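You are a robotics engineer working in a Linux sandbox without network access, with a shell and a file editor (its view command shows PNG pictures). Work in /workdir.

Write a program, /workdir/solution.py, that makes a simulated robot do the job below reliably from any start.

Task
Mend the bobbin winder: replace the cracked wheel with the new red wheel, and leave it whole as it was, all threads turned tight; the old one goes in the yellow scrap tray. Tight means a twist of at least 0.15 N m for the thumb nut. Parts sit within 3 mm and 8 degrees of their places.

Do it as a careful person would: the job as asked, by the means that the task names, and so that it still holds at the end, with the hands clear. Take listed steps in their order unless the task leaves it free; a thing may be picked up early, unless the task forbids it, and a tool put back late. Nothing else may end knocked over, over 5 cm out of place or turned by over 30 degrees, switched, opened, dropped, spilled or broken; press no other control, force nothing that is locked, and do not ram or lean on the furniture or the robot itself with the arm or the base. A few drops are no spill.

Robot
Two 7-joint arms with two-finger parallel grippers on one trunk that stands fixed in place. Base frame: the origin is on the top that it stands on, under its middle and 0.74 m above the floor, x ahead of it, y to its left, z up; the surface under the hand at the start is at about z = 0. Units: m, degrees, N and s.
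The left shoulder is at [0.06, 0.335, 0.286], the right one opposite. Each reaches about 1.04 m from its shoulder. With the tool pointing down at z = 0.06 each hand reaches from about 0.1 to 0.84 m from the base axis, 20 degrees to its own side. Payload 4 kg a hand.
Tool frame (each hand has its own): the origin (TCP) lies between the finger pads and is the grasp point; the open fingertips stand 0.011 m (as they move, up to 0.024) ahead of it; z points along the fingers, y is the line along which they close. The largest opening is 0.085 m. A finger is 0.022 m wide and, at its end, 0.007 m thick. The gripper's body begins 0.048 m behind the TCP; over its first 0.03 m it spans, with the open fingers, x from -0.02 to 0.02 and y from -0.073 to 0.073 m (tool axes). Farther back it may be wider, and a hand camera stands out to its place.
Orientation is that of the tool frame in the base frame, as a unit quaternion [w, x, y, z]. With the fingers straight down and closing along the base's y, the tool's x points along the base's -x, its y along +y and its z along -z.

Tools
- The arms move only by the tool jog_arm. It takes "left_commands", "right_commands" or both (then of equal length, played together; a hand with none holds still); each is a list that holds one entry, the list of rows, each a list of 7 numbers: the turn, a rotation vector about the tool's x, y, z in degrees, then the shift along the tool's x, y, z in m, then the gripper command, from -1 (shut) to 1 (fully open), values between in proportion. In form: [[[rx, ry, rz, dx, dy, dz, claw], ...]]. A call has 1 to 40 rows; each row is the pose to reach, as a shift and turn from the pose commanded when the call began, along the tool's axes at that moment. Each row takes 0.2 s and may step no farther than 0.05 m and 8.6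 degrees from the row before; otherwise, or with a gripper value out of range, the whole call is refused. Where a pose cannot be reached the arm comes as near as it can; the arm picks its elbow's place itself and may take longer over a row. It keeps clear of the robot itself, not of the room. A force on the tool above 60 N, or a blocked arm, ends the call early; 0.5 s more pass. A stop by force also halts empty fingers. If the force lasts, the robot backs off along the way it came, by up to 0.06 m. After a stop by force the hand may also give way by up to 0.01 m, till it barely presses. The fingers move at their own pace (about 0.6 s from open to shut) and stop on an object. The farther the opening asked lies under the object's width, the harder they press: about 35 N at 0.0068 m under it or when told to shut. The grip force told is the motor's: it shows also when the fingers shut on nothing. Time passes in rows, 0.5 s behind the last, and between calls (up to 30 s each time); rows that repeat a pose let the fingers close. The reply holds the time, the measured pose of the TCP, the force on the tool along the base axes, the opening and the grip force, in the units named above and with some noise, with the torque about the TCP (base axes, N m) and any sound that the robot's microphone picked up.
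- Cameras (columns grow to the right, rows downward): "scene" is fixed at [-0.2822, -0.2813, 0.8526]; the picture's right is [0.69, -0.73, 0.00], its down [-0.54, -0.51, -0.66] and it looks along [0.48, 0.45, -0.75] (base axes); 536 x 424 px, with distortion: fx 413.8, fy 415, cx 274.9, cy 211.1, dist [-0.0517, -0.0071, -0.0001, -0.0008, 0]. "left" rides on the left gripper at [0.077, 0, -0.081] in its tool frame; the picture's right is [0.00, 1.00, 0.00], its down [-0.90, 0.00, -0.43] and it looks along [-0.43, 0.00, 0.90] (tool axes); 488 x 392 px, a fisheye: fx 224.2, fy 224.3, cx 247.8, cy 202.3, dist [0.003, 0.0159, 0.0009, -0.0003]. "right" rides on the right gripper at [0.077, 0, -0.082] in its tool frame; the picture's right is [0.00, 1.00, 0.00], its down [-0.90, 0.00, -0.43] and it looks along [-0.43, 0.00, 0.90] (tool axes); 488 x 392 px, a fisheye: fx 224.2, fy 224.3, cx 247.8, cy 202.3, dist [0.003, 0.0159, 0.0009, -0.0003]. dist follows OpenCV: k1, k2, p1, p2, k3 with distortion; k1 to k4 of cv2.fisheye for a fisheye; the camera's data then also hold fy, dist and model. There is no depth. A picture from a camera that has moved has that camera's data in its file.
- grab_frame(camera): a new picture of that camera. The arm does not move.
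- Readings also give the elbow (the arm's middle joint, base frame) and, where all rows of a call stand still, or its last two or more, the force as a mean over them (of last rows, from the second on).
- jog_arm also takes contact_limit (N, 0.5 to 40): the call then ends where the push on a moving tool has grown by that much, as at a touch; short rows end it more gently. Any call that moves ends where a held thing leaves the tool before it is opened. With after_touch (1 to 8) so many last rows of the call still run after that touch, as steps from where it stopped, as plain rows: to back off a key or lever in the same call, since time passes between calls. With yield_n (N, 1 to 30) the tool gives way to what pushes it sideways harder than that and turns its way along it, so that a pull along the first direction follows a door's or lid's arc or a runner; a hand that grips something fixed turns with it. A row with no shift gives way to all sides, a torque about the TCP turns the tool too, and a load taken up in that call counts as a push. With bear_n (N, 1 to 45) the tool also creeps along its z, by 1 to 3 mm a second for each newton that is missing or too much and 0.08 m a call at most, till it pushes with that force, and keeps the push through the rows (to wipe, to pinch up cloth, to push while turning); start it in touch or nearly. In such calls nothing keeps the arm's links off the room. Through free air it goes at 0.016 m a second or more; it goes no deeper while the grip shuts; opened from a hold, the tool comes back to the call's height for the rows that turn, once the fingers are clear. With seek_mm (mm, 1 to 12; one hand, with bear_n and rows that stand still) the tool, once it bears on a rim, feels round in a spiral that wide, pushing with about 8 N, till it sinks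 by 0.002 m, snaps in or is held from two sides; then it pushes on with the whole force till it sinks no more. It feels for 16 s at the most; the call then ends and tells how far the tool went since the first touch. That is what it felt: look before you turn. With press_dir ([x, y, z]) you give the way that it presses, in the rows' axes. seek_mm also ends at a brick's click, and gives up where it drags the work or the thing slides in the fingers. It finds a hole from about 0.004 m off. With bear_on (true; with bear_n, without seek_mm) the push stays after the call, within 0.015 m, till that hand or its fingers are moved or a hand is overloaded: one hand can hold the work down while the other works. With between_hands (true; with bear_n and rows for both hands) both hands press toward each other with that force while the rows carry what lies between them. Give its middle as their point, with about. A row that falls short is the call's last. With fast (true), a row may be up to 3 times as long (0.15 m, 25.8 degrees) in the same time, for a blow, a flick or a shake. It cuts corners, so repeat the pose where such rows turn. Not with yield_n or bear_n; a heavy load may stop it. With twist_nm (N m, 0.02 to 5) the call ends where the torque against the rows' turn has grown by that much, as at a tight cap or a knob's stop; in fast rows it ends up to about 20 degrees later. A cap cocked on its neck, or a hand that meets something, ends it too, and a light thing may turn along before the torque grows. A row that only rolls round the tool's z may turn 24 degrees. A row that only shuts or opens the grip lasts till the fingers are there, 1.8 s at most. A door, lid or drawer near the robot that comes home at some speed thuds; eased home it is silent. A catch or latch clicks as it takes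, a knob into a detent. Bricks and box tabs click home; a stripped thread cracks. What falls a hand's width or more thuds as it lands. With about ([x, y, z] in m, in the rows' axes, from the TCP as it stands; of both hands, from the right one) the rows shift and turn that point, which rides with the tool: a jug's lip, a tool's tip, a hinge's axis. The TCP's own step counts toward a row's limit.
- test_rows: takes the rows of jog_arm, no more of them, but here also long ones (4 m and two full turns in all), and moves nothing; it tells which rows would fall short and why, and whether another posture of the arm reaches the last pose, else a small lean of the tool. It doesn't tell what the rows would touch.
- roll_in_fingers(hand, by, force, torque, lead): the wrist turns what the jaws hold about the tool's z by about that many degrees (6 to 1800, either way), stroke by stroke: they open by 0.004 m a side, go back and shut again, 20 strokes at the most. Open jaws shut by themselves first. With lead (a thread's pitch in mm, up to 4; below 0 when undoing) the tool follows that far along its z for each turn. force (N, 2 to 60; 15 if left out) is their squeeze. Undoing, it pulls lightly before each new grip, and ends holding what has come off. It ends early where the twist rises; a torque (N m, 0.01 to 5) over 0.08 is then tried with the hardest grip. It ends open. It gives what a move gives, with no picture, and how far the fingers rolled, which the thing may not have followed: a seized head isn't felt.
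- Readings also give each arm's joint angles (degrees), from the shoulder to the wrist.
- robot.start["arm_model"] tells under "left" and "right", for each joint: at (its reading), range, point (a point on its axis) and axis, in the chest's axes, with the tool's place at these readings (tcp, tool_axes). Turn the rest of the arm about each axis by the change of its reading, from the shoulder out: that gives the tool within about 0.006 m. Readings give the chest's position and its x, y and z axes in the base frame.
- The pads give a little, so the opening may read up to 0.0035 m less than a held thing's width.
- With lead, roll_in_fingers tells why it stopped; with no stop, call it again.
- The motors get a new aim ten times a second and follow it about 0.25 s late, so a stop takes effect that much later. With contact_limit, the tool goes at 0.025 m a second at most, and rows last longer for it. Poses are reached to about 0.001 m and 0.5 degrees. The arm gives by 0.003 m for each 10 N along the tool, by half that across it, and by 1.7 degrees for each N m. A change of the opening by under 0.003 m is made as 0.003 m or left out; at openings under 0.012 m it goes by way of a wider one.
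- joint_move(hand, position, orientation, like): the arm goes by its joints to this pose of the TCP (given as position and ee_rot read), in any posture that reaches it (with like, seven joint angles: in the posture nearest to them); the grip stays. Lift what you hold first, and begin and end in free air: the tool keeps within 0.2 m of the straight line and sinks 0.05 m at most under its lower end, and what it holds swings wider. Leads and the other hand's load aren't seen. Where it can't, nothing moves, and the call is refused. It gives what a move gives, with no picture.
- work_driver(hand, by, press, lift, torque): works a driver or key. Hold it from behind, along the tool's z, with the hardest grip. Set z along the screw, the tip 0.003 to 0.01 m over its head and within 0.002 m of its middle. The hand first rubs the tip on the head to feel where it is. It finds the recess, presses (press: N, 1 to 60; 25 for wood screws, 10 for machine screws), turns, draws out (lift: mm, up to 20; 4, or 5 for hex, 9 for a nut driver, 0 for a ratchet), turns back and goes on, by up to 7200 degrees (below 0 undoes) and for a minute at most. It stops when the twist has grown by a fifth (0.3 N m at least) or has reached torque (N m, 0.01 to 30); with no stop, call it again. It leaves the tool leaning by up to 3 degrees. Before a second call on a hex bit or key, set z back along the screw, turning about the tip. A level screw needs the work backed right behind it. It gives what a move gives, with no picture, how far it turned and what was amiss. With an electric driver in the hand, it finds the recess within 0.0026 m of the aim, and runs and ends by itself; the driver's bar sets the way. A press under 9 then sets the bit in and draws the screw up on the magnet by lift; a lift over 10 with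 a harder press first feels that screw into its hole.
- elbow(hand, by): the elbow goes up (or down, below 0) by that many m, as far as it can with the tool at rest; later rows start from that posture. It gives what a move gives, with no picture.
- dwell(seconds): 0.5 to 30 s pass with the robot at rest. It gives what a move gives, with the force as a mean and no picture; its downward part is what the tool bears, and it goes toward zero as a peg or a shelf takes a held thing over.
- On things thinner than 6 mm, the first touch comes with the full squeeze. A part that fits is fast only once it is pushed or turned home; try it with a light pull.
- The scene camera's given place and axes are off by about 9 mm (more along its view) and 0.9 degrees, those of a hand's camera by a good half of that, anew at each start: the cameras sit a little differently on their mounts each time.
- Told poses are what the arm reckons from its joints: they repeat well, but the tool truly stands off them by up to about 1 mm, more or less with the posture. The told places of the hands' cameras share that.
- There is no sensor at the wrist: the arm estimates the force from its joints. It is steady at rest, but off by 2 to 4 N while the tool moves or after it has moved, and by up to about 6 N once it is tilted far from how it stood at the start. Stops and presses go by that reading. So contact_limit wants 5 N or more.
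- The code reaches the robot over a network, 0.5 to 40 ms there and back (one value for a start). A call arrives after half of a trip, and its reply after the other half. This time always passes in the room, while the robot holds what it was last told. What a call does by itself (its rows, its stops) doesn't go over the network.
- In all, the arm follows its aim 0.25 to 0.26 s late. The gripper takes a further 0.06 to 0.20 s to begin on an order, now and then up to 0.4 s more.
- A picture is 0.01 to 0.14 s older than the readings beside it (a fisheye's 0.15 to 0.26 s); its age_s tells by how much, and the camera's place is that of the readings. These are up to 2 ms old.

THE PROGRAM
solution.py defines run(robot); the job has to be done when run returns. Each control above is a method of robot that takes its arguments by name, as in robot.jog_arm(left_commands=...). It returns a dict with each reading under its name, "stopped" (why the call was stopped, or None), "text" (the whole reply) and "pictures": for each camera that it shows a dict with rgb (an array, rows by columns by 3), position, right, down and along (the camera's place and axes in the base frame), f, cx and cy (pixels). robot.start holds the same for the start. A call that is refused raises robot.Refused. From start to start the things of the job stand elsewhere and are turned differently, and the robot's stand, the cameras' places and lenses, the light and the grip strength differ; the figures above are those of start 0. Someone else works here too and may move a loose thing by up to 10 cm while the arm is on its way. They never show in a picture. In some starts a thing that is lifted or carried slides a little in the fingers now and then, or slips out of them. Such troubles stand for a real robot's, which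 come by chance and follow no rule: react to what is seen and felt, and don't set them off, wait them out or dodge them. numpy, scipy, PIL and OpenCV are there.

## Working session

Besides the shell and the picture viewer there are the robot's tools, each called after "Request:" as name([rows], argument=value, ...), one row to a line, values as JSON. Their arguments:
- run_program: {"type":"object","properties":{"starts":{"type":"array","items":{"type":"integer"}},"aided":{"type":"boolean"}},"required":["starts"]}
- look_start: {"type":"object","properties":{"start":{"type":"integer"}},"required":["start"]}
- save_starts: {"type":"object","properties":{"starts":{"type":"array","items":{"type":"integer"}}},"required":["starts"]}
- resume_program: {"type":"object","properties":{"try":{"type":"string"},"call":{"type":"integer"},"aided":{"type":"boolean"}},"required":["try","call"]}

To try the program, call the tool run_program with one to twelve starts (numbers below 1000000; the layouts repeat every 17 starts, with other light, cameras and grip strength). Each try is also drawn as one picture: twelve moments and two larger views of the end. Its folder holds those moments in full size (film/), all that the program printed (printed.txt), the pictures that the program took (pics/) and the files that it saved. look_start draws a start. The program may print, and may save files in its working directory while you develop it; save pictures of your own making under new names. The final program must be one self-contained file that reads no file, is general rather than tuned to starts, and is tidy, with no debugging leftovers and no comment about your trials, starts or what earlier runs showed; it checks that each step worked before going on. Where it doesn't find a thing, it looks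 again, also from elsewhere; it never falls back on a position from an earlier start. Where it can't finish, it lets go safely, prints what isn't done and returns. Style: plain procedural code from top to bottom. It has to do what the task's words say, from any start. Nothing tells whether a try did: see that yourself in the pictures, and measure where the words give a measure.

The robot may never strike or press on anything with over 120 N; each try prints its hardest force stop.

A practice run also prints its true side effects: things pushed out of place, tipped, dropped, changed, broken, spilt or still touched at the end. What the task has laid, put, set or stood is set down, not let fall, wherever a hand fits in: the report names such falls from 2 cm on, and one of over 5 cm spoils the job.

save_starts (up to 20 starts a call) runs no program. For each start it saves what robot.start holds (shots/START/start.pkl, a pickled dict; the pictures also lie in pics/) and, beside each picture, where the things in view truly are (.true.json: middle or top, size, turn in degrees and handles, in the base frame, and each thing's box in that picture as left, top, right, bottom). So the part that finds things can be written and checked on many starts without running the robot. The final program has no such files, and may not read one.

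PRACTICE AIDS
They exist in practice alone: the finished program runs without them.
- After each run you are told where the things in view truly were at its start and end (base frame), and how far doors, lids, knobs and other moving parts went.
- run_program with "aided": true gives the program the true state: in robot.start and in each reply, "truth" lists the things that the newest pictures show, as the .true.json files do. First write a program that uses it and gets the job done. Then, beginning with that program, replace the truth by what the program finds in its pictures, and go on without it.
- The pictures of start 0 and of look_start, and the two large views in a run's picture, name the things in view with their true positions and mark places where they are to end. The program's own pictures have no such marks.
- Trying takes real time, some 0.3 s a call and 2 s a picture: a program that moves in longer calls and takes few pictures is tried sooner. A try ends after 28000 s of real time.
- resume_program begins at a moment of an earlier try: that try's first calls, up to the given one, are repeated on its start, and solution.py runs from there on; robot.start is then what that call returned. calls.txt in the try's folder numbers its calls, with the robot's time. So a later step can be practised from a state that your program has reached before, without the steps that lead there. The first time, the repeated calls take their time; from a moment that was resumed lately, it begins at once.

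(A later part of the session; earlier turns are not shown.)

```bash
cd /workdir && cat src/dbg.py; cat cam.py; cat src/harness.py; ls; cat resume220.py 2>/dev/null || cat src/resume220.py
```

```text
# ================= development logging (not part of the final program)
import time as _time, pickle as _pickle, traceback as _tb
_LOG = open('log.txt', 'w'); _T = SimpleNamespace(t=0.0, t0=_time.time(), truth=[], calls=0, job=None, pic=0, recs=[])
def _log(*a): print('%6.1f' % _T.t, *a, file=_LOG, flush=True)
def _f(p, k=4): return None if p is None else [round(float(x), k if i < 3 else 1) for i, x in enumerate(p)]
_NAMES = {'bobbin': 'orange bobbin', 'crank': 'crank wheel', 'first nut': 'thumb nut', 'second nut': 'thumb nut', 'cover': 'winder cover', 'tray': 'yellow scrap tray'}
def _true(name, near):
    c = [t for t in _T.truth if t['name'] == _NAMES.get(name, name)]
    if not c: return ''
    t = min(c, key=lambda t: apart(t['centre'], near))
    return 'TRUE %s z%s yaw %s tilt %s d=%s' % (t["centre"][:2], t["foot_top_z"], t["yaw"], t["tilt"], [round(1000 * float(near[i] - t["centre"][i]), 1) for i in (0, 1)])
class _Spy:
    def __init__(s, r): s.r = r; s.start = r.start; s.Refused = r.Refused
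    def __getattr__(s, n):
        def call(**k):
            t0 = _time.time()
            try: r = getattr(s.r, n)(**k)
            except s.Refused as e:
                _log('REFUSED', n, e, {a: b for a, b in k.items()}); raise
            _T.calls += 1; _T.t = r.get('time_s', _T.t)
            if n == 'grab_frame':
                _T.truth = [t for t in r.get('truth', []) if 'centre' in t] + [dict(t, name=t['name'], old=1) for t in _T.truth if not any(u['name'] == t['name'] for u in r.get('truth', []))]; _T.pic = _T.calls; _log('  pic', _T.calls, k['camera'])
                _T.recs.append(dict(call=_T.calls, camera=k['camera'], truth=_T.truth, pic={a: b for a, b in r['pictures'][k['camera']].items() if a != 'rgb'}))
            elif n == 'test_rows':
                if 'every row' not in r['text']: _log('  test:', r['text'].replace('\n', ' ')[:170])
            else:
                h = k.get('hand') or ('left' if 'left_commands' in k else 'right')
                w, x, y, z = r[h + '_ee_rot']; rows = k.get(h + '_commands', [[]])[0]
                extra = [l for l in r['text'].split('\n') if not l.startswith(('left_', 'right_', 'chest', 'time_s', 'stopped', 'mean force')) and 'elbow' not in l]
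                _log('  #%d' % _T.calls, h[0], n[:3], len(rows), {a: b for a, b in k.items() if 'commands' not in a and a != 'hand'} or '', _f(pose_of(r[h + '_position'], Rotation.from_quat([x, y, z, w]))), 'w', r[h + '_gripper_width'], r[h + '_finger_force'], 'F', r[h + '_wrist_force'], 'el', _f(r[h + '_elbow'], 2), ('STOP ' + r['stopped'][:130]) if r['stopped'] else '', ' | '.join(extra)[:260])
            return r
        return call
def _wrap(name, say):
    f = globals()[name]
    def g(*a, **k):
        t0 = _time.process_time()
        try: r = f(*a, **k)
        except (Setback, Stuck) as e:
            if not getattr(e, 'said', 0): _log('!!', type(e).__name__, e, 'in', name); e.said = 1
            raise
        m = say(r, *a, **k)
        if m: _log(name, m, 'cpu %.1f' % (_time.process_time() - t0) if _time.process_time() - t0 > 1 else '')
        return r
    globals()[name] = g
def _note(kind, name, **k):
    if _T.recs:
        arms = [a for a in (_T.job.worker, _T.job.helper) if a.name == _T.recs[-1]['camera']]
        _T.recs[-1].setdefault('uses', []).append(dict(kind=kind, name=name, mount=arms[0].mount, position=arms[0].position, quat=arms[0].rotation.as_quat(), places=dict(_T.job.places), **k))
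_wrap('survey', lambda r, job: {n: _f(p) for n, p in job.places.items()})
_wrap('fit_mount', lambda r, *a: (np.round(r[0][:3] * 1000, 1), np.round(np.degrees(r[0][3:]), 2), _f(r[1]), round(r[1][3], 2)))
_wrap('search_table', lambda r, job, views, name, around, reach, tipped=None: _note('search_table', name, around=around, result=r, count=len(views), reach=reach) or (name, getattr(tipped, 'tilt', 0), _f(r[0]), round(r[1], 2), _true(name, r[0])))
_wrap('search_heaps', lambda r, job, views, name, around, reach: (name, _f(r[0]), round(r[1], 2), _true(name, r[0])[-40:]))
_wrap('search_all', lambda r, job, views, name, around: _note('search_all', name, around=around, result=r, count=len(views)) or (name, r[2], _f(r[0]), round(r[1], 2), _true(name, r[0])))
_wrap('sight', lambda r, view, name, place, reach: _note('sight', name, around=place, result=r) or (name, _f(r[0]), round(r[1], 2), 'moved', np.round((r[0][:2] - place[:2]) * 1000, 1), _true(name, r[0])))
_wrap('approach', lambda r, job, arm, *a, **k: arm.name + ' ' + str(_f(r)))
_wrap('find_route', lambda r, job, arm, goal, *a: 'NONE to %s' % _f(goal) if r is None else len(r) > 1 and str([_f(c, 3) for c in r]))
_wrap('push_home', lambda r, job, arm, pose, e: 'short %.1f side %s' % (r * 1000, np.round((arm.position - pose[:3])[:2] * 1000, 1)))
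_wrap('stroke_middle', lambda r, job, arm, pose: 'rel %.0f' % wrap(r - pose[3] + wrist_turn(arm, pose)))
_wrap('lifts_off', lambda r, job, arm: '%s %s' % (r, job.threaded))
_wrap('twist_reaches', lambda r, job, arm, name, *a: (arm.robot.grab_frame(camera=arm.name) if _AIDED else 0, '%s %s %s' % (r, job.threaded, _true(name, job.seats[name])))[1])
for _n in ('pick', 'put_on', 'park', 'set_down', 'put_in_tray', 'start_thread', 'screw_down', 'unscrew', 'travel', 'move', 'follow', 'hunt', 'find', 'close_on', 'calibrate'): _wrap(_n, lambda *a, **k: None)
_check_hold = check_hold
def check_hold(arm):
    b, t = arm.load.offset.copy(), arm.load.turn
    _check_hold(arm); _note('hold', arm.load.name, before=b, turn=t, after=arm.load.offset)
    _log('check_hold', arm.load.name, np.round(b * 1000, 1), round(t, 1), '->', np.round(arm.load.offset * 1000, 1), round(arm.load.turn, 1), _true(arm.load.name, load_place(arm)))
_hold = hold
def hold(job, arm, name, place, pitch):
    _hold(job, arm, name, place, pitch)
    _log('hold', name, np.round(arm.load.offset * 1000, 1), 'pitch', pitch, '->', round(float(arm.load.pitch)), 'askew' * bool(arm.load.askew))
_persist = persist
def persist(job, step, arguments):
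    _T.job = job
    _log('=====', step.__name__, arguments, 'real %.0f' % (_time.time() - _T.t0))
    try: _persist(job, step, arguments)
    finally:
        _pickle.dump(_T.recs, open('recs.pkl', 'wb'))
    if step is get_ready:
        _log({n: _f(p) for n, p in job.places.items() if n not in job.seated}, 'reserved', {n: _f(b[0][:3]) for n, b in job.reserved.items()})
        np.save('bare.npy', job.bare.astype(np.float16))
_run = run
def run(robot):
    global _AIDED
    _AIDED = 'truth' in robot.start
    try: _run(_Spy(robot))
    except Exception:
        _log(_tb.format_exc()); print(_tb.format_exc()[-600:])
    _log('end real %.0f' % (_time.time() - _T.t0))
import numpy as np, cv2, json
def load(path):
    c=json.load(open(path[:-4]+'.json')); c={k:(np.array(v) if isinstance(v,list) else v) for k,v in c.items()}
    c['rgb']=cv2.imread(path)[:,:,::-1].copy(); return c
def project(c,P):
    P=np.asarray(P,float); d=P-c['position']
    x,y,z=d@c['right'],d@c['down'],d@c['along']; k=c['dist']
    if c['model']=='fisheye':
        r=np.hypot(x,y)+1e-12; t=np.arctan2(r,z); t2=t*t
        s=t*(1+t2*(k[0]+t2*(k[1]+t2*(k[2]+t2*k[3]))))/r
        u,v=x*s,y*s
    else:
        x,y=x/z,y/z; r2=x*x+y*y; s=1+r2*(k[0]+r2*(k[1]+r2*k[4]))
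        u=x*s+2*k[2]*x*y+k[3]*(r2+2*x*x); v=y*s+k[2]*(r2+2*y*y)+2*k[3]*x*y
    return np.stack([c['cx']+c['f']*u,c['cy']+c['fy']*v],-1)
def plane(c,o,a,b,w,h,res):
    i,j=np.meshgrid(np.arange(int(w/res))*res-w/2,np.arange(int(h/res))*res-h/2)
    P=np.array(o)+i[...,None]*np.array(a)+j[...,None]*np.array(b)
    uv=project(c,P).astype(np.float32)
    return cv2.remap(c['rgb'],uv[...,0],uv[...,1],cv2.INTER_CUBIC)


# ================= practice harness: drops the cover close beside the winder (not part of the final program)
def _beside(job):
    arm = job.worker; w = job.places['winder']; rng = np.random.default_rng(int(abs(w[0]) * 1e7))
    for cycle in range(2):
        persist(job, fetch, ('cover',)); load = arm.load
        spots = [[*placed(w, [[u, s * rng.uniform(0.0605, 0.066), 0.034]])[0]] for s in (-1, 1) for u in (0, -0.02, 0.02)]
        others = obstacles(job, ['winder'])
        spots = [p for p in spots if beside(placed([*p, w[3]], PARTS['cover'].rim), others).min() > 0.003]
        pose = approach(job, arm, carrying(load, spots, w[3] - load.turn + np.array([0, 180]), [0]), 0, 0.056, 0.02, least=0.0) if spots else None
        if pose is None: park(job, arm, arm); _log('RESULT no spot'); return
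        move(job, arm, [pose], step=0.01); p = load_place(arm); p[2] = 0
        let_go(job, arm, 0.056, p); jog(arm, still_rows(arm, 3), 0.4); job.lost.add('cover'); rise(job, arm, 0.12); _log('DROPPED', _f(p))
        persist(job, take_off, ('cover',)); _log('RESULT', job.setbacks)
_wrap('slide_clear', lambda r, *a: str(r))
STEPS = STEPS[:6] + [('harness', _beside, ())]
body.py
build.sh
cam.py
col.py
dev.py
ev.py
fa.sh
fake.py
final_v5.py
final_v9.py
lay.py
lg.sh
lib0.py
mont.py
pics
rep.py
runs
shots
show.sh
shw.sh
solution.py
src
src_v1
src_v2
src_v3
src_v4
src_v5
src_v6
src_v7
src_v8
src_v9
start0
stress.sh
t1.py
t10.py
t11.py
t12.py
t13.py
t14.py
t15.py
t16.py
t17.py
t18.py
t19.py
t2.py
t20.py
t21.py
t22.py
t23.py
t24.py
t25.py
t26.py
t27.py
t28.py
t29.py
t3.py
t30.py
t4.py
t5.py
t6.py
t7.py
t8.py
t9.py
t9b.py
t9c.py
v


# ================= resume harness (not part of the final program)
def _ready(job):
    if job.worker.name != 'left': job.worker, job.helper = job.helper, job.worker
    job.active = job.worker
    arm = job.worker
    arm.home = np.array([*(arm.shoulder[:2] + 0.5 * heading(-45)), HIGH, -45, 0])
    arm.mount = np.array([-0.004, -0.0017, -0.0058, *np.radians([0.03, -0.4, 0.23])]); arm.calibrated = True
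    arm.opening = arm.width
    winder = np.array([0.2303, -0.2516, 0.0, -44.6])
    job.places = {'winder': winder, 'leaflet': np.array([0.2787, -0.2116, 0.0, -45.2]), 'tray': np.array([0.312, -0.4062, 0.0, 9.5])}
    job.seats = {name: seat_of(winder, name) for name in PARTS}
    job.taken = [block(job.places["leaflet"], 0, 0.3, 0.215, 0.2, 0, 0)]
    job.threaded = {}
    job.bare = _BARE
    for n, p in _PLACES.items(): job.places[n] = np.array(p)
    job.lost.add('red wheel')
STEPS = [('ready', _ready, ())] + STEPS[7:8]
import base64, zlib
_BARE = np.frombuffer(zlib.decompress(base64.b64decode('eJztnQ9sVNed7zeBaIuRCkTbAEow3WAH7Jm55947M2CkFlcLjtTGaIORFohebaotjl6DnzaARKB6jSMlUG0wUoDqNSHaAFKBKAGkDV69BEsLVI+AtMXVC87qNY4UoHoJkV5MpUCk1FTve+fO8fl/77kz18ZDfEcJMB7bM+d+7u9+f7/z+/NXfzXex/xH5n8Xj0fG/RelcgTvtvHR+Q0LGxsfyyyev+T1JQubjjQ1Nh9vzmROZuZnn8q+nv04uzC3MXckdz13Kbc715abnjuffSHbmh3NPJe51byleaRpc9ONJd1LLiw++9hIY31je8OeR3u/O7Agbg2S/e5Gp9s57txwMqSHnCQ3yUz3C3KBvEG2kyfJSvIwuY986XzqnHXecY46rzp7nOedLc4mZ73T7rQ6vtMoPHw8146vbcJrnsdrX8X3vIPv/dSZRZaSTvISOUGukFEy3b1AXsRPv4+cdV521jmLnJHcmdyuXEeuPvd5th+rsDrbmL2e2Z/JZIabtzU3NA809TTVNw0u6V2yesno4sziPqzILqzJ6obORQN/2wsy4tfl7h21xO78RwYW9H53z6PtDR2N6x/rWuwv6V+yvGmgqbX5fHNb5mKmMft09s3s59lsrid3KnczN5DbmVue+wpnbVvWz17LdOGMrW8eaurA2Wpfsm/xnsd2NfaWzpLNClTH7lXyHtlHnilzS6l92XnW+Skoe8JZ4XhOgzPXqXPu4J1fFx43c3dydfhaA16zAq9dh+95Ft/7jvORcz9pJmvIDnKIXCQj5F1cG0txVbyDr7vOaO793P5cVy6Tu509n92Ld6iS+0BTP67jubiSA3IHwG1vQ3uZ3IDbyUxGwMNkvrbYEZI78Ledi3obdjXueWzf4vYlg0s6moaa1jcPN3dlrmV8MNqf/Sq7HMwO4IyfAsNZWJw3wXRj9mKmLXO+uRVnbDnOl7+ka/H6xzoSWN1k143vbHX6ndtOC7g6A6t4AtaxE1zNKnNLqXVhHR9yZoCzkdy13BDuFQP4/iPC4xSeu4SvXcNrRnMz8PpF+L51sMFHncvOLWcBWUU2k/34PW/j6mjCbziKn73IuZo7lNucW5ablhvMHsx24/od1ZAbWNxO3IP2lMgNLO6eRym5E3NmKz8m97VFD0bu6ob6xpHGs49dWNy95MaSzU0jTVuabzU/lxnNtOKueD47HTphN871dZz1jbmFuY9hD5/Kzs+exFk73tzYfKRpYdPrS+YvySxufGxh4/wG2FJLq2t/3dzJtTq9znlnGmkju2ARD4HgNbCQ95OPytxSakdzV3NXYB/P5E7mDucO4J3vBP0bhUcPntuNrx3Ga87gtVfwPaO5RbDAW5zXnHOw7rNJC+kiu6FJOskj+B2v4uc/5FyB1V2Tm50bzh7LboVqmpk9kVmlIbfWtEJtHSK5A419j3UunguVNq1pV9OM5j3NszL7MjOz7bgvDmbnQN8dgJVKk11mde2umzro0z5nEEx1wB7uh1VcRRaQW7CSR2EtQ24ptYdA2K7cDljILrzzNqicLN41/8jiuTZ8rQuv2YHX7sf3vA8b/BAUxCb8ntPOMK6STIneNbDsl6GJn4Atfx+vXQWrey7bi7WZm72Q6YTi79OQW1taoZYOldzM4lHQM7hkWdOhpkXNR5ubMm9n5mU34M44nK3HOT6M+2u67PJWN/66mQvP6jUQtaDEUxes4mxyAxbyNVjKJ8rcUmo3wzauyrVAldbn5sCz/ArK42Ph8Tns+XR8rR6vacFr1+B79sMCX8M14jkbYOGP4zoJ6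V0F234O18cK/I4zIL0FWvc0rK6X/SSzPTMrc7R5BRS/Sm5taYVaOfTkroberAc9I03rms82r8xcyDRA0R3P3shmcGZPwiqN4P+bcbZv4NnubAOszsrM2Yr0rs7qRl83DbCHx5zPnGZY3C4wNY0Mwzr24dkVuJePlLkNqV2Gu/o0EHYD3z8I290P3fy68HgTz53H14bxmtvZaXj9MvyeXfh8Q1AnDbDx28boXQbrfhpXiOfoP/+65hGsWr2G3CmtkPZhJvcBWI+hphWgZxYsyicZD9blNM5tC6zNGejBa6CoC7ZqGFRtyM7Lvp1pgtVZ1HyoaVnCOIPJ6pqvGw/0nIYXtaxM7iDY6oWF9Jw65xreXcgtpXY4ew7v/Dje514oj23w+p4SHk/juRfwtYN4zWm8dhj8ZmDhd+ITXoJfOI+jt5l8hqtmk9PgRH/+bg25U1ohzSOa3IGmBqi3W82doGcu7tq9OK/TYMl2wa7NcIZw9+7AnXYQZ70dfso+3DH3NM9o3tU0ral3ydwlnYnYDaJjOqurv25W4K59zrkfd/CWMrnbwFeDcweW8iTeX1eZ25DaY3jnW0H/BrzP1qyfbYTC4R+NeK4VX9uA12zFa4/BBt+GjW+DF3egFFGh9A47s2DhX4NimWvx+VVyJ+7M3utHPLnb4OWvypyA3mzFWT0GizQb9mw/fKA6J62dCTE6prO66nXzBLyly+BoFXTucJncec5NWMnDsJYdsJoht5TadujRBtjGmXif1zIXMyeFx0U8N4rPOA+v8fDarbCk56GC58CH28jR2wtbH8Yx2h3bzz9F7ngcduRmMvtxXn2c/4OwRtNgzzZDS16FDkxrZ0IXHVOtLn/dPOSsc14FRY+QBfDQToOpkNwBcNYDnuqhEwbL3IbUzoUndQG6eR8I68q0ZcSjDc89h6+9jdd8giulFZ92Lz7Xx9kHOHoboEn6xuIYST7/FLnpHvbkXs80QhPuhSW6Db3ZBXrex107vZ0JVTGE0THV6tLrZpHzUzD0qdMEv+kceNoAtRCSuxE0zcF7Oo8rLeSWUrsdnlQT7uq38KnONx8XHufx3C1cJ014zXa8eiZYfArW9E2O3ku4Wr3SrjGNY6S5MzN12B/JyF2N89iPe2g97sa7oDdHQE9aETKTYgijY6rVDa4b13kWd+4voXcvQ3tugod2B2yF5D6Ad9SPK60b1jPkllJ7FnZ8D+7q60FYo/BoxXNb8LWjuFpmZTqhkUbLn5rS2wMtMgSdtEKIY6S3MzN12B7JyQ3O4RzcjXfCE7qGe3ZjiuyaFUMQHdNZ3XVQnGed+8hHsL5bQFMd/KbD4Csk902836dgOWdmQ24pteuaF8GTGmkawic8IjwG8NwIrpZFeM1RWOBVEZ+cj2OsmmJ3go/KyBWtT7rsRimGIDqms7qf4vEOtOcTsIPXwNVO8DWnTG6QzTUK69lZ5pZSewj2fDP06HK8R/6xHM9txtcO4feuaO6LvOOIcYwg/nZsSjNM0FE5uUz1BdGotNkNs8f0iiGIjqlWNy4PcRW0bcgtpXZZ07SmG7Dr/UteFx79eO4Gfu8yvGooRumLcYwgasz2g6N9tfAxcWf6XjuqIzf0tlk0Kn12w8xHnWIIo2PM6trkIfY1ryhzS6ntXdINrny8P/7h47lufG1wSX1MhEWNYwRRY3E/WB8jK2XCTlngio/qyZ2nRKPGg105a1eMjoVW1y4PcajMLaU2yKPdt7hrcUZ4dOG5C7D53bGRbTWOEUaNdfvBnUImQyMeU+qh0iNdcvmzON7shhnnfHTsYes8xPoytyG1YR7t+scahcd6PHf2sc7YHcUg/0yNY4RRY91+cJD32FHOIJvy2io/0idXPIvjzy5fLZEkDzHkllIb8rRQeHTguRGLTI4g/2xYiWPQqLFuPzikdj7+z7y2KdWb7EiH3AaJXPEsTiS7yfIQQ25FK8g/2ht6YzPojpXzzw5q4hhh1HiFdj84VAt7Hu1cxHTvVE6O/ZEOufIOgC4aNVHsJs1DDKsWQmopT+wRkBWVuRyqhjD/LMjnkeMYNGq8S5NBF9Iarn74m1ku5BS/cUc65Op2ANRo1IwJYjd5HmJYtcDY4R/RFSOhaqD5Z4FnpsYxwqhxqK3V2C7bO6TXzhS/Nkc65Jp2AHRncSLYrSQPcc+j4j2bPcyVelQ1sPyz0DOT4xg0akwrguXPTj8lVb9T/MYf6ZBr04lgSIiijje7g05fBXmI8w2+kr5CmlcNLP+MemZyHCOMGlNtrWdXVL/0HjAVN9Md6ZBr24mgXoiiji+7551ep7WCPETTO4nOCOLzz6hnJscxaNS4byySoWoGXv3y94DxOfu1fKRD7raS1bXrRCBGUUcax4/dfmer4ztpdoiIyqvg88+YZybHM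cKoMR8ZE301dv3g/8Z7wL1+2HzitMhlVtemEwEfRQ3O4Xixexx/ppcPRN+HXjWI+WfMM5O7L4RRYz4yxkcyeHXwzc1tsOm0kxa5L0tWN74TAR9FDT2SyWN3K8kjDpgV88+YZyZ3X6B+mC6SMaVrgyO+w1la5B7XWt24TgS9mkhQ9KeZGL1r+05E1RAwK+af8Z5ZRslZ2PMov3/GIhlT+8HBEa6E+TykR67Z6kZ3IkgSgZ+oOEN8Xw+daqDM8vlnomc2IOWKBSuvclrmd4reSL2UHrnvxFjdqE4E9jufExPfFfspmd6J2s2PMivmnzHPTK4EDn+G3saG9LJHsnN+bx2m9UmH3LNWVtfcicD27EzEvprYxy6KXvG98NEvPv+Mz+eRK4FVfUBXgsYXbDJ57zXC4z9JeuQOJrC61XUiGP98BrF/qPkdqnaXj37xvIr5PHIETlQH/L/Cz2rO45X08T0U/Y1XjumR< truncated 8385 characters >jnFstxsV1DcTzOtoFfK7YyvI6XU2p7BMCpXfVTsXiJXVbpifwZdD2k5e2ZIG3OP228yV3a2a3Qp3/0hrMpQ48223t5+Ic/NfgVZHgPv5coraFu/n+wcBuymEc+lV+C9Qa6OI9oXx9S7X54/U6+NuUft80dXdvZytlXt/jAIcnXxZtsoW5eQ52a/gizSKnq54gra9k1JdhZpd6DqdyJqMyoWNd9AvX8PCeTKKlee+6WLuZvzq+IrO/sN3R9mk+EyuXbdrfX70XyeW/wa6rrhiV4uv4L2/aqSnEdWg1QJB7W2hxZVQaXrtS0rXZlcWeXK8xbVmLspr9WuslPX/WEBuYGv9SaYKqDfj+bz3CzWsdxnQ6xYF71cuoJJeq3R3GCbc8l3EayEhdoiV+yHFT9TRoxXyXOq1BxxeaqfOh9cv6tpX9kpdn/oBMG3YJH7pFlESbN5Dkp5bvHryHaAxYp10csNVzApu0k6kVfKbu2Ry3sXNuTyHSB18wHV2hxxmuqAJuau7momq+zcQXaR/eQQeYM8Q5aS+8llfEWdAZcsi7JbynOzWUd+B5j3OUXVHqxgMnbtKyErZ7c2ybWf4yV23g1VpDqXVc2J6hZ2i1ZrYu7VVXbuJyfxeItsJyuhdj9yjhpmbybJXvelPDebdRTfOx/rE73cycdurZJrP8dL7FhMVaQ6D1vNieqUOmaqMfdqKjtpV7MnycPkU+ediJnHtlVDwX60mOdmt47iPYPfY+G93ErYte2JGjWtIP4z1B65tnO8RHKZihQredW+8PsW812Z+V4b6ntKXtnJdzW7j8TNmrednSfnudmto6rV2d429XKT9sUOf4+dNa0k0lBb5Or23G3meMnkMhUpdlBQ+8KvF7rhm1ansspOsavZO86zjuuY5mPazyyV89z07zd+D30ll1MUernjz26STtC1R65uzz1+jpdKLlORYucauS98h9AZvtx5bqx/rfyukthduavZUeenVXcnCT6/nOdmWkWbPXRvLJcz8HKT9XRnv8uGKtpR1T4uUUvk6uYbmPph2ZDLVKR5zieNK/D2IFRwTDlUpnfVrmbdKXSFGmhS89zUdUy6h069XLue7lVZ3nEkt9JevdUfpvkG+n5YduQyFWme80njCmx1xMyoSio7g6wbtatZ8Ki2G1+PJs9NXcfke+jBGtr0dDepBku2LPVCrdlc83wDuR9WEnJt5nxGzUiNz9ZW47thtqPa1Sx8VNMFNeBPzXOLfr+2e+gHYnq6RyteG77s7XMtkmuab7CI64eln+MVPUUmbs6n6W4T76vL+2pBhmKYZ6t2NaOPyrtPBwyqeW5x79d2D93U093GW7Pxwezssy25d08hiO8ifr7B2VJXIf0crzhyk875FD20OF+dz2cIMhRpnq3a1Yw+Ku/6P7pYl+emX8eke+iVTY8Lf+/879rk6JTfH7fiUTUWceROBmtsO99gu2H2qg25yeZ86nRutK8e5JHRDEWaZ6t2NWPdzSqbthK8A12em34dk+2hX8tVMj2O/mY7uyurC9qhkvc0kpB7t9lNMt9grnbmtf3MuSRzPpP66jRDkeXZql3N+O5mlUy5Ct6FLs/N7v1G7aEH02uTTI9T83HscsTUbuxBxJfpNlude/e5Lb+LBPMNtgodaZKRy1RkfAa1va8edsllGYosz1btasZ3N0s+XTCMcujy3Kohl00Nt50eZ9yfsGRXnE9LOZ2vPDMZNEHUYar+i64MCzqB7YS1SEouU5HR6syOBL47Oc1Q5PNs1a5mYnezpNO0wypbXZ5bdeQOQC00WE2PSyfS0PioqIb43uvBM7VErr76L7oidxcUmik/N37OZ+l8G9mNJ0GeCrF9LEORz7NVu5rJ3c3sp2nzVbbReW6VkDvPaY+ZH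pdmpCGcEcu8UP4ucjfmoSU/1LuhWP0X1wkhKj83fs6n+Q4XTa6uW8PZsQxFPs9W19VM7W5m6w+JVbZynlvUnAg7crdFTI+z9dZsFC/LCmHRP6reJ2Z6avWHriZCrv4zd6AJvGI1hzDZnE99jEVPLtuTVbs1BPyyOSAsz1bX1UztbnYyVu+yd8VXGEpxpcg5ETbkHjdMj7P31ujVFHfeWUYT3XWhWf+1Q66uJkKu/tN3/gq8Yn0OYbL5R3Hksj0Buier69ZwaMwGi0pC19VM7W4WHFFxBtFbM53ZuDkR8eRe1kyPS+Kt2VWtydVHwW53mr31xv+IqokQq//08dxLETmE1UyRYe9LrFFje7Jqt4aAX2qDxYlTuq5manezkGVTfJf3x8314dAMkXMi4skddD5yXhXyhJJ7a0nOO81oSref6fgfcTURYvWfLp4bnUNY+SyO0N9Qa9SYTVO7NfRyc33FSX+6rmZqdzPKsm5fTeydZM65mP9I1JwIG3KnkU+5/MzKvLWIVdV01Au9m1omV18TIcb85XjuzVxcDmGlEw3oLo/ouzP7q3ZrCGhh89TFCau6rmZqdzOeZTVXiM8qjrorm+dE2JGbIV+W8+Ir99bEleSJ1cdCOmucXFNNhJifx+K5l7DmNjmElfaFF/sYBu+Vt79yt4aAX2bx5MnWuq5msl4WWQ5YZ+8+iX0z90uzI3dlqR4pqbcmXlV6XvUzNcN7WK2Ta6qJEPPzwnjuUO5OrsFyknoaK1PeK/ou1eZyt4aAX2qDeSUREqzraibrZZHlkPXg+5Lem6P6VMaT20WeJLNIMm9NnUQs37F45aX2uKjN2ILNjHA1P+9M7lquzvGMMUg1h7D6lRF1mtyDPjwT1AbzSiIkWNfVTNbLIssh67SvlHhvjn7/0f2B48jdTTrJI8TWW1NzhdQH45USK+Zy8h0Faplcc02E2M3xIdzRovd+ovJzq3/vcg96en7kc8PssNrVTNTLMsuUddZXKr4CNDzi+rJHk/s2eYY0WXhrphxN9cHWRL22xf7TUbl8k4PnuF1Wk7VgOxEP4X62xWrP3SY/t5L3L/agZ/dF+Z7IzpXa1Wyhcj55linrYr4NX3lven/x8zDM5J4h75LtZGmMtxaVGx/9+URNpcZQTORODltskylishY0P28FyO3DutvmOqV9N5Lzo5k/IvoivM0xWybeLun2RtV8m+jPEj+HyEzudXKBvBjprcXVJEXfV5g+0u3NR8Uq0jhv1R22OU4maxHm520qTfZrTZRjOr46Sh8DEu2wSRHyelCXk6LLt4n6LHHz36LIrXM/IK8YvTWbWtBoPR9qefPe/Hidn+oP++w8s7VocDbA5h51tjq+U3lu//h9QpFi3g6bPPFeYQ+EsUxZ1/eVingPkXM3o8id6c5xPyFvaL012xr86DhKEEMZDy9kvI9keaVma9E7NsG68pqqifi0sh02RUDLVQYKy4z1ZLMczPOOaVTcRO5Cd577hcZbS9L7JDp+PX5eyHgeSTOizdZCnGA9ueyu+qkFOxxZbaXqDrGnie1h6uvPouImcpe79e7XkreWtOdU1L5hGJsYLy9kvI5Kcvn11kKdKJJE7yYnIc0VsKvOtlMG5sM0T4VGxTdgDfXktrkN7nSXeWuV9Poz52uw2M9EeSFpHJVWoajWwjRRxL5W0b6PUNprMFG/1TzHKoyK9zmnnWENuavddjfjUm+t0h6rpjw5+Zzczbuh/VFN/ZRoLaImitju+0y88qWrUM3vTfLd5vmBQVT8Neecc8OZTVoUcp92O1yv5K1V09tan59s18lssh3VVv4xaxE/USR+30eu/JrccRl2JHmf5rmtz4PFy84tZwFZRTaT/RK5O9wNbgsU73RY3spnCujqQiaXD2J7VF+zOq9sLewmikTt++iqFpmfdDdXKd3DND3zZWiAj5z7STNZQ3aQQ+QiGeHI/bnb63ZDNXjuXPhrF8i+Cme5qI/JE/tJcqRBbqByjya6+vX7PlF1gZN7FZMepumZZ51PnVmwpp3kJXKCXCGj5EG3cYzcX7kHYHm74K9loBu+IO/hVZXM0JIftcluWuQeT6y6ziv7PuYdNtteArVzmKZn3gf/ayW0wD5weZVMd+e5WfcH7toyuW+6x9w+dyt0QyuInuleBd87oC2Szi4UH7XJbnrkJvd2Q8+W7fuYqhZZTiNdRzVT4W6tX+WHbnpmE+ztSvIkfLA3oAe+gFaod333cfcpt8d9oUTub90z7mF3N/69thTnne5ega7YDJ9uGkkyM5Z/1Ca76ZFbSZSR5a8G+z7mqkWWwchqcMUMsVq0x+r0zE5Y2+3kRfIKeYt8QL4mc0paod3d6G5zf+kedE+B3P90B91+/P2Fkur1YZVHoYj3ky6SKdNrN6ubP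WqT3fTIHaxod4evGzBVLfLZA3wNrpRzIPh1d3NN7Q9xeuZL0AhvkLfJu7C3H5BPoBXmQtG2wrp2uzvdve4REHvJ/dj9k3sdf56E6t0Jph+HnnjQHSFnyO4yvcPQH+KO5n7Ykh1guAsWRe1yWZvspkluZbvqYr2WWkHBZyMGWVt8h1A+14vv3KHvkzkZie4Zm555Asr2fXhlV6ESvga1dfDC6l0P/tiGklY44B53B9zfg9qv3JnebXfYPY9n9sIaPwUlHKje62V6W2DHb0A700yS0dzV3BUQfAYK4jDOmtxduDbZTYdcGtGpLJtJrpPVdX/ks2X5zsyMarFjUpgxY6onvNurzh8nwdtFMkSukREyCmKD7LB5YLYB9tZzW6AIuuCT7YY+OAlWP3Q/d++4c7wGr867iX8NwBL/sqx6F5bp3Q8Lvgoa5Bb8vqPwPtbhTrgIZ2UGGB7JXYMGFru61ya71ZMrR9IrySJV+xOY86SDzGi+Iz6lWp7ISnvDqopisrF7k9whD4C6B0HsQljPDNRrC1RCG6jtgMXtdne4ffDLAq0w7N50p3vzvIzX4tV7073PYYVD1fu0u7pM7wiuhEOw5Wugn+8nH8GmvAzb8lOcoSegIDx4cHOFaRq1yW515Op3MCvJ3tf1hTHlSXdJk0go1fIk7FAXC71CJ9Xas2N+idgsiF0OYh8HsWtB7EYwuxn2dofbC61wzD0D3+y6e9utA7O+1+a14//zvDsl1XvK/ZX78zK9jbgGRqE7TkA5d5KlZBb5FP7zO7Arr8KuPI9ztMlZz00xmnw51TZHpeRGZ46YOxKaq6bkflxBbyhTnrQvTYCiVPdJlWKBLuZ18uRae/5YDq36OLhbC9W6EQT2gNidIHY3rO0B9zVY3JPuOXfIvQGtMBtaoQXcbsSjDdZ3jvcV/Lbfum+W6V2Ln5WF/Z7uXoV23keeISvJw+Q+8iU8kY9wVzwHD+5YadcznB6XrJZlslz9lZFLe9ZHZewlqQZmnKk9+fR50v3S5L3wT2bF+euB6eS4fhp380w85f6kROw2EPsCiN0LYg+C2ONg9jTs7Tn3IrTCiDvNmwtaV3gdXre309vqbfBavUZvpvcn9z/L9L6An/IUrgMfanmm+wW5QN4g28mT4HcpaSKPwAbfDw38mTMMrzqY2pmkhnDyqIZKyOV71kdlSierBqb3d938M12etDzxNPyze6wzAq9DqLKI66dxd+3xz8HcL0Hsr0DskRKx/SD2PIgdhLUddq/B4t52Z3gLPA+2dr232ev1Dni7vR5vrbfcW+g9UKb3FL7/l7gCNkJ1BNphjvs1+YC8RV4hL4LgZ6Ag1sCDWwYVvIDMLkXRXquyX/rdOJKTy+8gxlWoJK0GVqdh0rmTujxpedJ08CfTFqL/R5VFdD+Nu51R/TqIfRPk9bsDIPYSiP0QxF4HsTfB7Cjs7Qwv0ArLvCe8LtjbXd5r3knvoPeC93RJ9Yb0fozv7MdP2gvr3Q3t0Aqfby60wyfg9wJ5l7wNG7wPGvg5spl0kQ4Q/BnUQ3X90if+SEqunLkRXxmYtBrYPO9XzZMWaR4o/cm0hRh3C/8W10/jbtcDDMBmXnJ/D2I/BrGfl4i9A2LrQOxcWNsGrxkWd4W3xtvk7fD6vEPeae+idwq2dydUb0jvTOje6/gZA7DbB0raYYPb5nrQDnPcOhD8NfmCXIUH9z5U8AlyCAQvg3o4XWW/9Ik+kpAbkKpmzMVVZF9K7LlGzVmX86RFmltLf1Jtofft2iP7aehyJpgGngg1/LH7RxD7J/crEDsdxM4BsfUgNgNiW8DsKtjbNSWt8Ly33zvmnfEue8Peee+4t7dM73Lo3jneHfyUD2G5T0I77Ia/1wXt0AJ+M24DGJ4HimeC4lEyAoJfgnq4n5yrsl/6xB725FJW1Uzl6E4YQT+R5BHD+Vw3+Mzi+VCwC2FPG8FqRvrtYtb/eTz42JsuphbEjs39NHQ5E6xuMqijHO9OBH8BsTPB3jwQ2whi/RKxbSC2A8R2wdpu9rbA4u7yXvVOeOe8Ie8z76b3oTdQpvdp6N5WfN88b7p3E2oj0A6H3T53B7TDBrcDBLdBQbTAg8tABQcR4CtQD2sSd+C7u6rBllyeFrVCJKoDEe3jlJ7dbSvZeWb1xWtJjb3p9jLC2LG+n4ZeC/M9y9n+3PiclYUgNgtil4PAIG7b4W0Asd0gdiuI7QWze2BvXy1phfe9j7wRb5o/3f+8TO8B6N4efEcbfkI9rPZtaIdB+HrHoB16we9WdzMY3giK14LiIAYxx71q6OmQnreW9mrZkSuzqipOc+c31j8vLb073NwFcnm1zWsYfexN3UMOY8ddi+WuL2YtzM8Qo11GxovfVu9xELsW/G0EsT0gdmeJ2D4Q+xqIP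QZre9p7Dxb3snfVu+XN8Bf488r0nofuPejtxvcE2qEFSmM2tMMNd8g9B+1w2H0NBPdBQfTCg9taUsEthp4O6fdLT2+F7MhVq0hVT9/UcZPvW5pOnGELfvpzuDJauSgHy/o3x97k3J2wR/t6wQ6HBOtzJsRJ1u0NIr/pnZPw2Ii7fo+3DcS+AAr7YElf8w6D2JMg9gyIfR/MXoG9vQqtMOrN8hf5y3y/RO9N6N5LXj9e3Yfv7obFXgHtMNeb5o1AO1wEv2fc02D4OCg+CIp/7j7lLnfnuzfJSdJDMuSGc9zpdhondc8XO3JDYmVW1QirvtOx2C96cyrx3T2w6/ugSdrxc2h0mWb9R18TYs5kOBujg7PDfN9+VWeMCK+mHTvjOzpWdgTE7gWxB8HgcRDbD2LPexdB7BCIvQZiR2BtR737/Rn+Q36T/31/jf846K336/yvvOveIF4faIdeqIz10A6et8CbAe1ww70GgoegIC7CgzvjHnFfcH/i/gCK9w45Q3aQFnLb6Z+kvbbYEU8uI1ZlVd3ZUjvMi336Z0M9Vb+vtghWvQm6YB5+xkH81HBXL8j6t9Ei4pyE9gbektZzffsDJSz7d3y+xJ5yp+S4jrOVH0dA3ikQOwBiL4HEIVjTa94NEHsbxE4DsbPA7COwt02+66/01/nP+Bv9dr/Fb/Dn+HfwyiF850lY613QDl3w8ZaVtMMM2N9R97Z7ExQHWQ9vur90n4bibXQfcC+SXaSNTCPnE/c4nFjLG0euTKzMqi7qJE72EOejnIPlXVV1PkM462olfmoDfsbx7I1smCNdb20dxL7nvILl+/azCUBdmp7nNPOH7/Sd9tn7bYnYD0HsdXB4E8TeAbF1/mwQuwDENoPYZbC2q/wfweJ2+s/6L/k7/W6/w2/1M/5cf1pJO1yEwjgE7bDD2+StgXbwvGYQvAAKYjY8uD+5v3dPuXuheFe7WXemO0T2kw4ymwxO6n3haHJ1xMqs6qNOLGORn0vlwfKehuZtqTKPTP8zK8mSZr2i+WlnrG9/MIFNnf/D8iWCT985NmFhPO6b173PQexXIHZ6idi5ILYBxHogdgWIfQLErgOzP4W9fdZ/zn/Zf8M/4Pf6m/0NfhtetQDfdRuW+jK0wzH4d8+XtMMa2N9VYLgFFM/zvnI/dPvdX7nb3LWu7z7oXiOHSBdZMKn3haPINRGrdmc1RZ3MNjIDu1tN/q7elu+qSJWJcVrWq5RNYJPn/3QK8yTCFcmMW1eu6f5M3PvnQr82wI560AIrwOQTsKvrQewmELsFxD4Pa7vH3+f/2j/qv+uf9F/zd/tb/S68LtAOs/1R6OIheHYnvFehHXZ4W0DwJiiI9V6rV+/dcT92B+Cv7Sx5a/PcEXKCbJ7U+8JmcqOJlaP4pqiTWZvWYyUqr5swaej9CWNvuo46Yt/+wPq2CxEJxq/cUVlXuZzGWWoEsT4IbAWx7SViu0DsZhC7A8TuArH7/Vdha4/6b/vvgNuz/gf+Rf+0f9jvwys24TtWwEo/BO0wAt/u/ZJ2eBX2dw8Y7vU2gt2F3l9K7L5eM5EGM7lxxMq7p/qokzkmMJidgztQpfVqpllXm3OHEsbezHzxSngPF5Fg/Mo7cMHdxr5nfZLjcRC7Fvf/LmjYzbClO6AHdoHL/bCth0DsCRD7Hoh93/+df8X/g/+J/4V/zR/0z/jH8Jrn8T3roSxcaIcZ/i3vKrTDOe89EHzCO+K9UJPsmshtl7K3dcSqWSu6qJMpFvtC9nx2OhjbXVGdsDgxSJx19X6i3Mr4mQih9e3lIhKMXznzgSoKm1khyY5uvwfE7gSxu0HsgRKxx0DsaRB7DsReBrEf+Vf9T8Hsl/6f/fvy38qP+jf8IXz1BF69Cxa6E9phGfy6WSXtcBX29wo8wOPebu9p73Gv0Zvu/dH9bY1EyfTkMmbjiJWzBdWok3kPbBvu6V9ll+P+nrw/gzoxiJ91lSynnecryvrSmATVEeG1KWecMYvMz2hKwwrt9veC2IPQAMegY0/Dnp6DJrgMNgNiPwOxt0Ds/SB2Vv47+Ufyj+aX5Ofmp+VH8PX38fpDUBXPQTus8b/vN0E7zPDvB8E3vUHvlLfX6/Havaw30/u8RqJkOnJFZuOIVbO0xaiTOfegEdftm+Ati+s4WV8c03wxNusqSS0RH5GNUw/sb0wHy5m+vEXeVfr5aVmh4yC2H8SeB7GDIHYYiuAzfwTEjoLYGSD2IRC7KN+UJ/ml+e/lV+ZX5b38AnzlFl55Gdb5aEk7POOv81dCOzTB/s71v/I+9Pq9A942b63ne3NqJEqmI1dmNp5YtTqG/XxzztfJzHzc518HcQuhn45Y9yOLni9GZ10lqeFkEdkk+QhMB8vXLpsoSGdUpRVzuARiPwSx16EDR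vzbIHYauJwNYheUiHVB7PdB7I/yT+bX5X+c/2m+K/9Efhm+Ngva4TMoirPQDq/6L/nPQjus8X8Er6/ev+MNewPeQW+nt8FbXiNRMpVcvopLnqQURWzUz7ezu6csu8DGzxcLZ13Z186ziGzyfAQ+oiZOlZDnWKXD7g3/Joi9A2LrQOxcENuQbwaxy0DsKhC7BsR2gthn8s/mt+d/kX8xvyO/Cc9+H696KH9//ouSdnjHf8N/GdrhWXh8bX6DP92/7p33Dpe9tVqIksnkrpeqZ9VJSnbE0p9uk/PF9G5YQxHfBdZmvlhDop4lYURWVA9x6lf8nLqOOvIcq3S8tbr8HBBbD2Iz0ALL8itA7BNgcz2I3VQi9jkQ+1L+5fy+/K/zb+R/k9+ffx7Pr8PrXKiJb0E7XPV/578L7fBr+Hvd/uN+Y4nd39ZQpEEmV54Oqp+kZBun5NWgXZzhEu7zNl1g7eaL2feKCviV1YOd+o1bAUZwelWaAbEtILYNxHaA2C4Quzm/BcQ+D2L3gNhXQezR/Nv5d/Lv5v89fy5/As+8hFd0wiovLWmHP/uf+h9AOxyvUXZFcmVqdcxW8tNtcr7C+O4BaNS5Vl1g7eaL2ffoC/gV1YNe/Va6zulWx7eD2A0gtrtE7A4QuwvE7gefh0DsiRKxZ/MX8r/Lf5D/Q/6T/Ef59/HcG3jNc1AST0I7NOW/k78P2mEQXt9ev8dv9zP+TP/zmomSieTqqK1m5hP76XY5X8G+2uHctdK0n/gusHbzxWx7owb8iupBr34nS/f/nvxWENsLYvtA7Gsg9hiIPZ1/D8S+D2KvgNir+U/zX+S/zH+d/6vCLfzrd/jqUVjkX5S0w8o8geq4DY+v3z/gb/XX+r4/x6+VKBlPrpnaNH56vVXOV5DPcDI3Av9qi0UXWLv5YrY9qdeV+/hS9aBXv/zapHceKjn68gdA7GEQe7JE7DkQexnEfgRGPwOxt/J/zt9XmF7460Jd4duFOfjzzyD5Csh+G/r3JejhH0Nx1Ofv+MP+Gf+gv9Pf4LfUTJSMsZU2teJPX12uQLDJ+doB9kZzK8BbfBdYu/lidhOYAn5F9aBTv3zfvbs91flkvj9/BsReBLFDIPYaiB0BsaNlYmeWiP2bwrzCw4V6PL6DZ+4rfAFrfKGkHXZBbbTB05uWv+6f9w/7vX5XzUTJGFtpUyv+dBYttsv5ej83A3Zyj0UXWJv5YrYTmAJ+efWgU798373xr6WMOwZB7DCIvQFib5eJ/VaZ2O+Uif3bQmNhSSFTcPDfo3ju23jNl9C+v4Ot7oNOfiKfydflb/gX/WMlb602omSUrfSp5X+6nBVhk/N1BXZznfNqqYdbdBdYm/lidhOYAn5F9aCqX77vXjreW3XHTRB7B8Q+UCb2wTKxC0FpSCwp+IVioaXwvUJrYTn+1YivBtrhZn6wxG5Pvr3M7qUaijSIu0Bpex/mTDSbnK+rsJw/BX2fOnFdYG3mi9lNYAr45dWDqn75rPd4720ieu4FxM4qE/vIGLHZMrHLS8T+XaGt8MNCe+HvC4/j3z6+/gi+6zYsdj/U8tZ8R97Lz8nfrKFIQ8hW7zhQy366qeIiPudrNOeCwHecL524LrA288VsJjAF/IrqQVW/LOs93nsTY7njZZnnjxHbVCZ2aZnYlSA1JHZt4R8KGwr/pfBj/O2H+ArBd8wq3IHWOAM/b0d+Q76lpiINdGXHR6vFVbnF5XyNwOqug+0869xHVsZ0gbWZL2YzgSngl1cPqvrls97jvDemxsRdtLTXOiQ2Xyb2B2PEPlkm9seFjYV/LHQX/muhp/Az/H0tXpEH6w/CY7sGH+9wvjffVVORBj57L7115H96XE18dM7XQ7j3Pw/r+anzcGlOmLkLrN18sfgJTAG/onpQ1S/Leo/z3li2pzzPIm1+lxe+P0bs6jKxT5WJfRq09hT+qbC1sL2ws/Df8f+nC+vwyqWw0t+BQr6Rv5g/VmORBv0Um7QO295PUTlfK3D/PwoLOgsMbo/oAnvbsZsvFj2ByZwzwbLWzgpZ79Hem5hlz8+zSN+v+1GZ2HVlYn86Ruy2MrEvFF4s7C78c+Hlws/xlafA+HLoi3nw7Ubyl2ss0jC++0H2/faicr424Vq+DCu6FBy+AQL1XWDboALs5ouJE5hmGaK9aq6ami0cZL3HeW9idRM/zyJJTo/dERD7kzFiny0T+4sysS8X9hZeKRwo/I/CwTF2f1Ridz7Yre1IQ9pHsu68ppyvDbCK56AAmmFD94HCr4muC+x++Ao7iM18sXACU537AWzxk9DBnxp32dQcYblKg9ZpmL23DqWq1JzRXv2K/6zw38rE/rxM7C/HiP01iP2XwuHCbwrHC2/guV/gtT+Gnf4+NHKtRxrSPpL2lTblf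PXinn7DWYD7/0vg8Qvc9dUusNfIEDTsGWIzX6wb/Dbg+y5ASayE1xc1+VWuzZCr4/j6OL33JndsGF2sz2hPx/qExL40RuyvysQeKRH7VuFk4V8L/fjvSGEfXvcsbPST0Me1HmlI+6hkCoU+5+s4PK/Z0K47YEuvwtNqLM0L47vAzoOCnYnVu0Ns5ottxL/rYbffhQ5eSr6Mmfwq18TJM1fkOZqi98Z6U7C+ETq/Li3rExC7r0zsG2Vi3y6cKhH7PwsDhX8vnC/8r8K/4flfgfBtUBe1H2lI+6h0ZpUu52sQ3lcL9OshKIDpoG55aR4u6wLbimd8rF5Acfx8sZ0RvTf12bxiLbLcD13uB2Hqms5ep/p16XUZeb1M7JtjxL5bJvZC4VLhPwqDhf+NP9/F138N23wvRBrSPqqZE6jmfE2DB9CFa/oiVMA8rFI7SHxhrAvs0yDzKazeapD6AzduvtgB/HttZM9jXRWFaG27pS5jch+eGUrPCNE+y34d6wNR/TkMif23MrG/LRP7+8IHhQ8L/6cwXPik8HHhd/ja25y3VsuRhrSPamezyjlfAbm7oWNHyIOwqI+DyZ1gMOwCuxdUvoB/bytR/BM3er7YydIdrh1KIrrXvFq9xtvRUWkapjpHs0EzESvQxTLP3VwfiHR0w0DhbJnY340R+zGIvV74v4XPC/+v8MUYu69PRRqUI4152HzOV0uZ3OslpfsDrNM2EHi81AW2v9TL+Ajo/BWe+yVojZovdgn/3l32LKa7cTM+5Kph3tryEQS57yTN5JR7D+sma9LZK+l1J6PE/qFM7KclYm8Wvix8Vfi6cKfwJzz7e/B9airSoBzpTHLfxuV8bYZaCMldWFK6PWDzCK73YG7YhyUiz+Nf/fAa3sTz5vli1/HvYJ0DT22hO0res5itZJo+wUduxdoPPoOeRYFN01dCvXEhRd0QEPvHMrF/GiP2vuL04l8X6/D/L/HVD2CZpyIN8pEWuYHKpTlfh6BzR8rkrsYqvQCL2g8P93P3TqmX8eeg8mMQ+nus429d03yxyrWZbvoEv2PG19zJlUu3mqOnr1C9kZ5u+GKM2L+UiZ1Z/HZxTvFvivPw+FbxK3D9ITTFVKRBPNIkN1C5Yc7XFXhoD+KqDsn9OdTAKdB5HUTO8+Zi/epw77rjfuX+CaT+0dXPF6veJ5anT7BMBfET8xWjwaeNnr7C71ekoxtCYr9VJvY74PXhYn3xb4uNxSX428zi17DIf5iKNEhH2uQGKjfI+ZoOK5mFnlpbJvdNWNaPweYcL+O14OrPQHkFdM7BPWy6p5svlp6F4K0t3cnlPzVfqR/WgERPX+G7YKpdTSs5C98uPjhG7KMlYjNFUvSLRfy/Hjz/BVpiKtIgHuNBbqhy63FFP4616YFaCMn9T9jVmSCzFVd/B5RXG/62HIRm8Zw6XyxtZUatLV1tXYcU3mOLmr7Cd8Hk+05Wrv8WlonNloldXvxesbX4d/iPFBeW2J2KNIjH+JEbqNx2+FfbwN1BWM6Q3AewbsuhuYL5YT1eN1ZyA/7VDu9Xni82Ph5xOdv5Ef7T085UoscWRMrM01dE5jMpqN6A2KVjxD5e/GGxvfj3xSen2DUc40vuarcb96S9IK8ftvPjMrk+CH0aa3jA6/N248+d8B8CUsX5YuO3xvqOgLLHxnaI9dNXROa7BNVb2dlsLa4sE/tkcW3xH4obij8ubpxi13CMN7mByj3gHsca/R4e2ldQCyG5G8HnAe+Ud9I7DgV2EH/fW6KVzRcb7zUW2VU9tmCXmEZ04ycf06jDSFWWNyT2qRKx/1jsLv6s2IM/14JoH2riweJ9xakILz0mgtxA5Z6HRxtExeZgxZaXyd2LVTzvDWI1z8P77QfHxz1+vth4rzHfbVf12MJdYj6iG8Uu3w29mnhDQOzTJWL/qbituL24E/89DZofh5JohBc3FeGlx0SRG6jcm+50b56XgR1dCyJDcge8D72b3g3vujeMvwUUs/li47XG/MxtsZKSV690l1iM6Jo0g7jLMVBFvOHZMrG/KL5QfLG4u/jP+PvPYId/CA28ZCrCO3ZMJLmByq3HarXBC+sp6dyQ3M9Lc8Sm+3e8r0Dx5x6dLzY+a8wTFVZVy/SG6pXtEssRXZ2vJu9y8BNUkp7RkNiXi3uLrxQPFH+NP38BG/xj6N/vFbNTEd7yMdHkUpW7FUrgIGzq+TK586DDGrCqc3FHm+nT+WJpr7EYwaIzt0XLSBUAH7VVI7pyjGzPo/IuhzgZK5nlfaX4KxB7sPgvxSPF3+C/V2B//2nMW5uK8AbH3SJ3p9eHleuHMhiGfQ3I9eEBt8EmtOBvGT+cL5bmGsuTU/iZ2+J0tJBdMWqrj+i2Sx2MxV0OUVcnozcg9njxreKp4r/iE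bL77FSkgTvuHrmByj0DLXsdqqAO1jYgdyPWtQt6bC184WC+WOAR1/k3yh5xN3RG4K1Vn4sjz9zm7/5URchRW31EV/5Ofpdjz6NqPMP+rP5rsb/4bnGg+O/F8/jbb2CFX4QCnoo00OPukjvgDcE7u+PNgXVtwXpu9LfBKvTCm9iK9Q3mi3X4nj+75BGfhJUOvLWMV1fy1qrJgZRnbste1/zv8rvENGqr987ECdv8yoaqQzcJ1u7c/LZ4oXip+B/FQfz/XVjgX0P9TkUa2DreXXIDlTsNijYDndABVnfCJhzG4yDWdy8o3uGvL3nEt8F44K1t9TpK3tpNd7CK3HNx7o8+2sXtW4xFbfVRMdMdkn6nGmOwpff/A0MKIYg=')), np.float16).reshape(225, 350).astype(np.float32)
_PLACES = {'red wheel': [0.16, -0.14, 0, 0]}
_ready0 = _ready
def _ready(job):
    _ready0(job)
    arm = job.worker
    arm.robot.grab_frame(camera='scene'); arm.robot.grab_frame(camera='left'); arm.robot.grab_frame(camera='right')
    for t in _T.truth: _log(t['name'], t['centre'], t['yaw'], t['tilt'])
    nuts = list(NUTS)
    for t in _T.truth:
        for n in ('bobbin', 'crank', 'cover', 'cracked wheel'):
            if t['name'] == _NAMES.get(n, n): job.places[n] = np.array([*t['centre'][:2], t['foot_top_z'][0], t['yaw']])
        if t['name'] == 'thumb nut' and nuts: job.places[nuts.pop()] = np.array([*t['centre'][:2], 0, 0])
STEPS[0] = ('ready', _ready, ())
```

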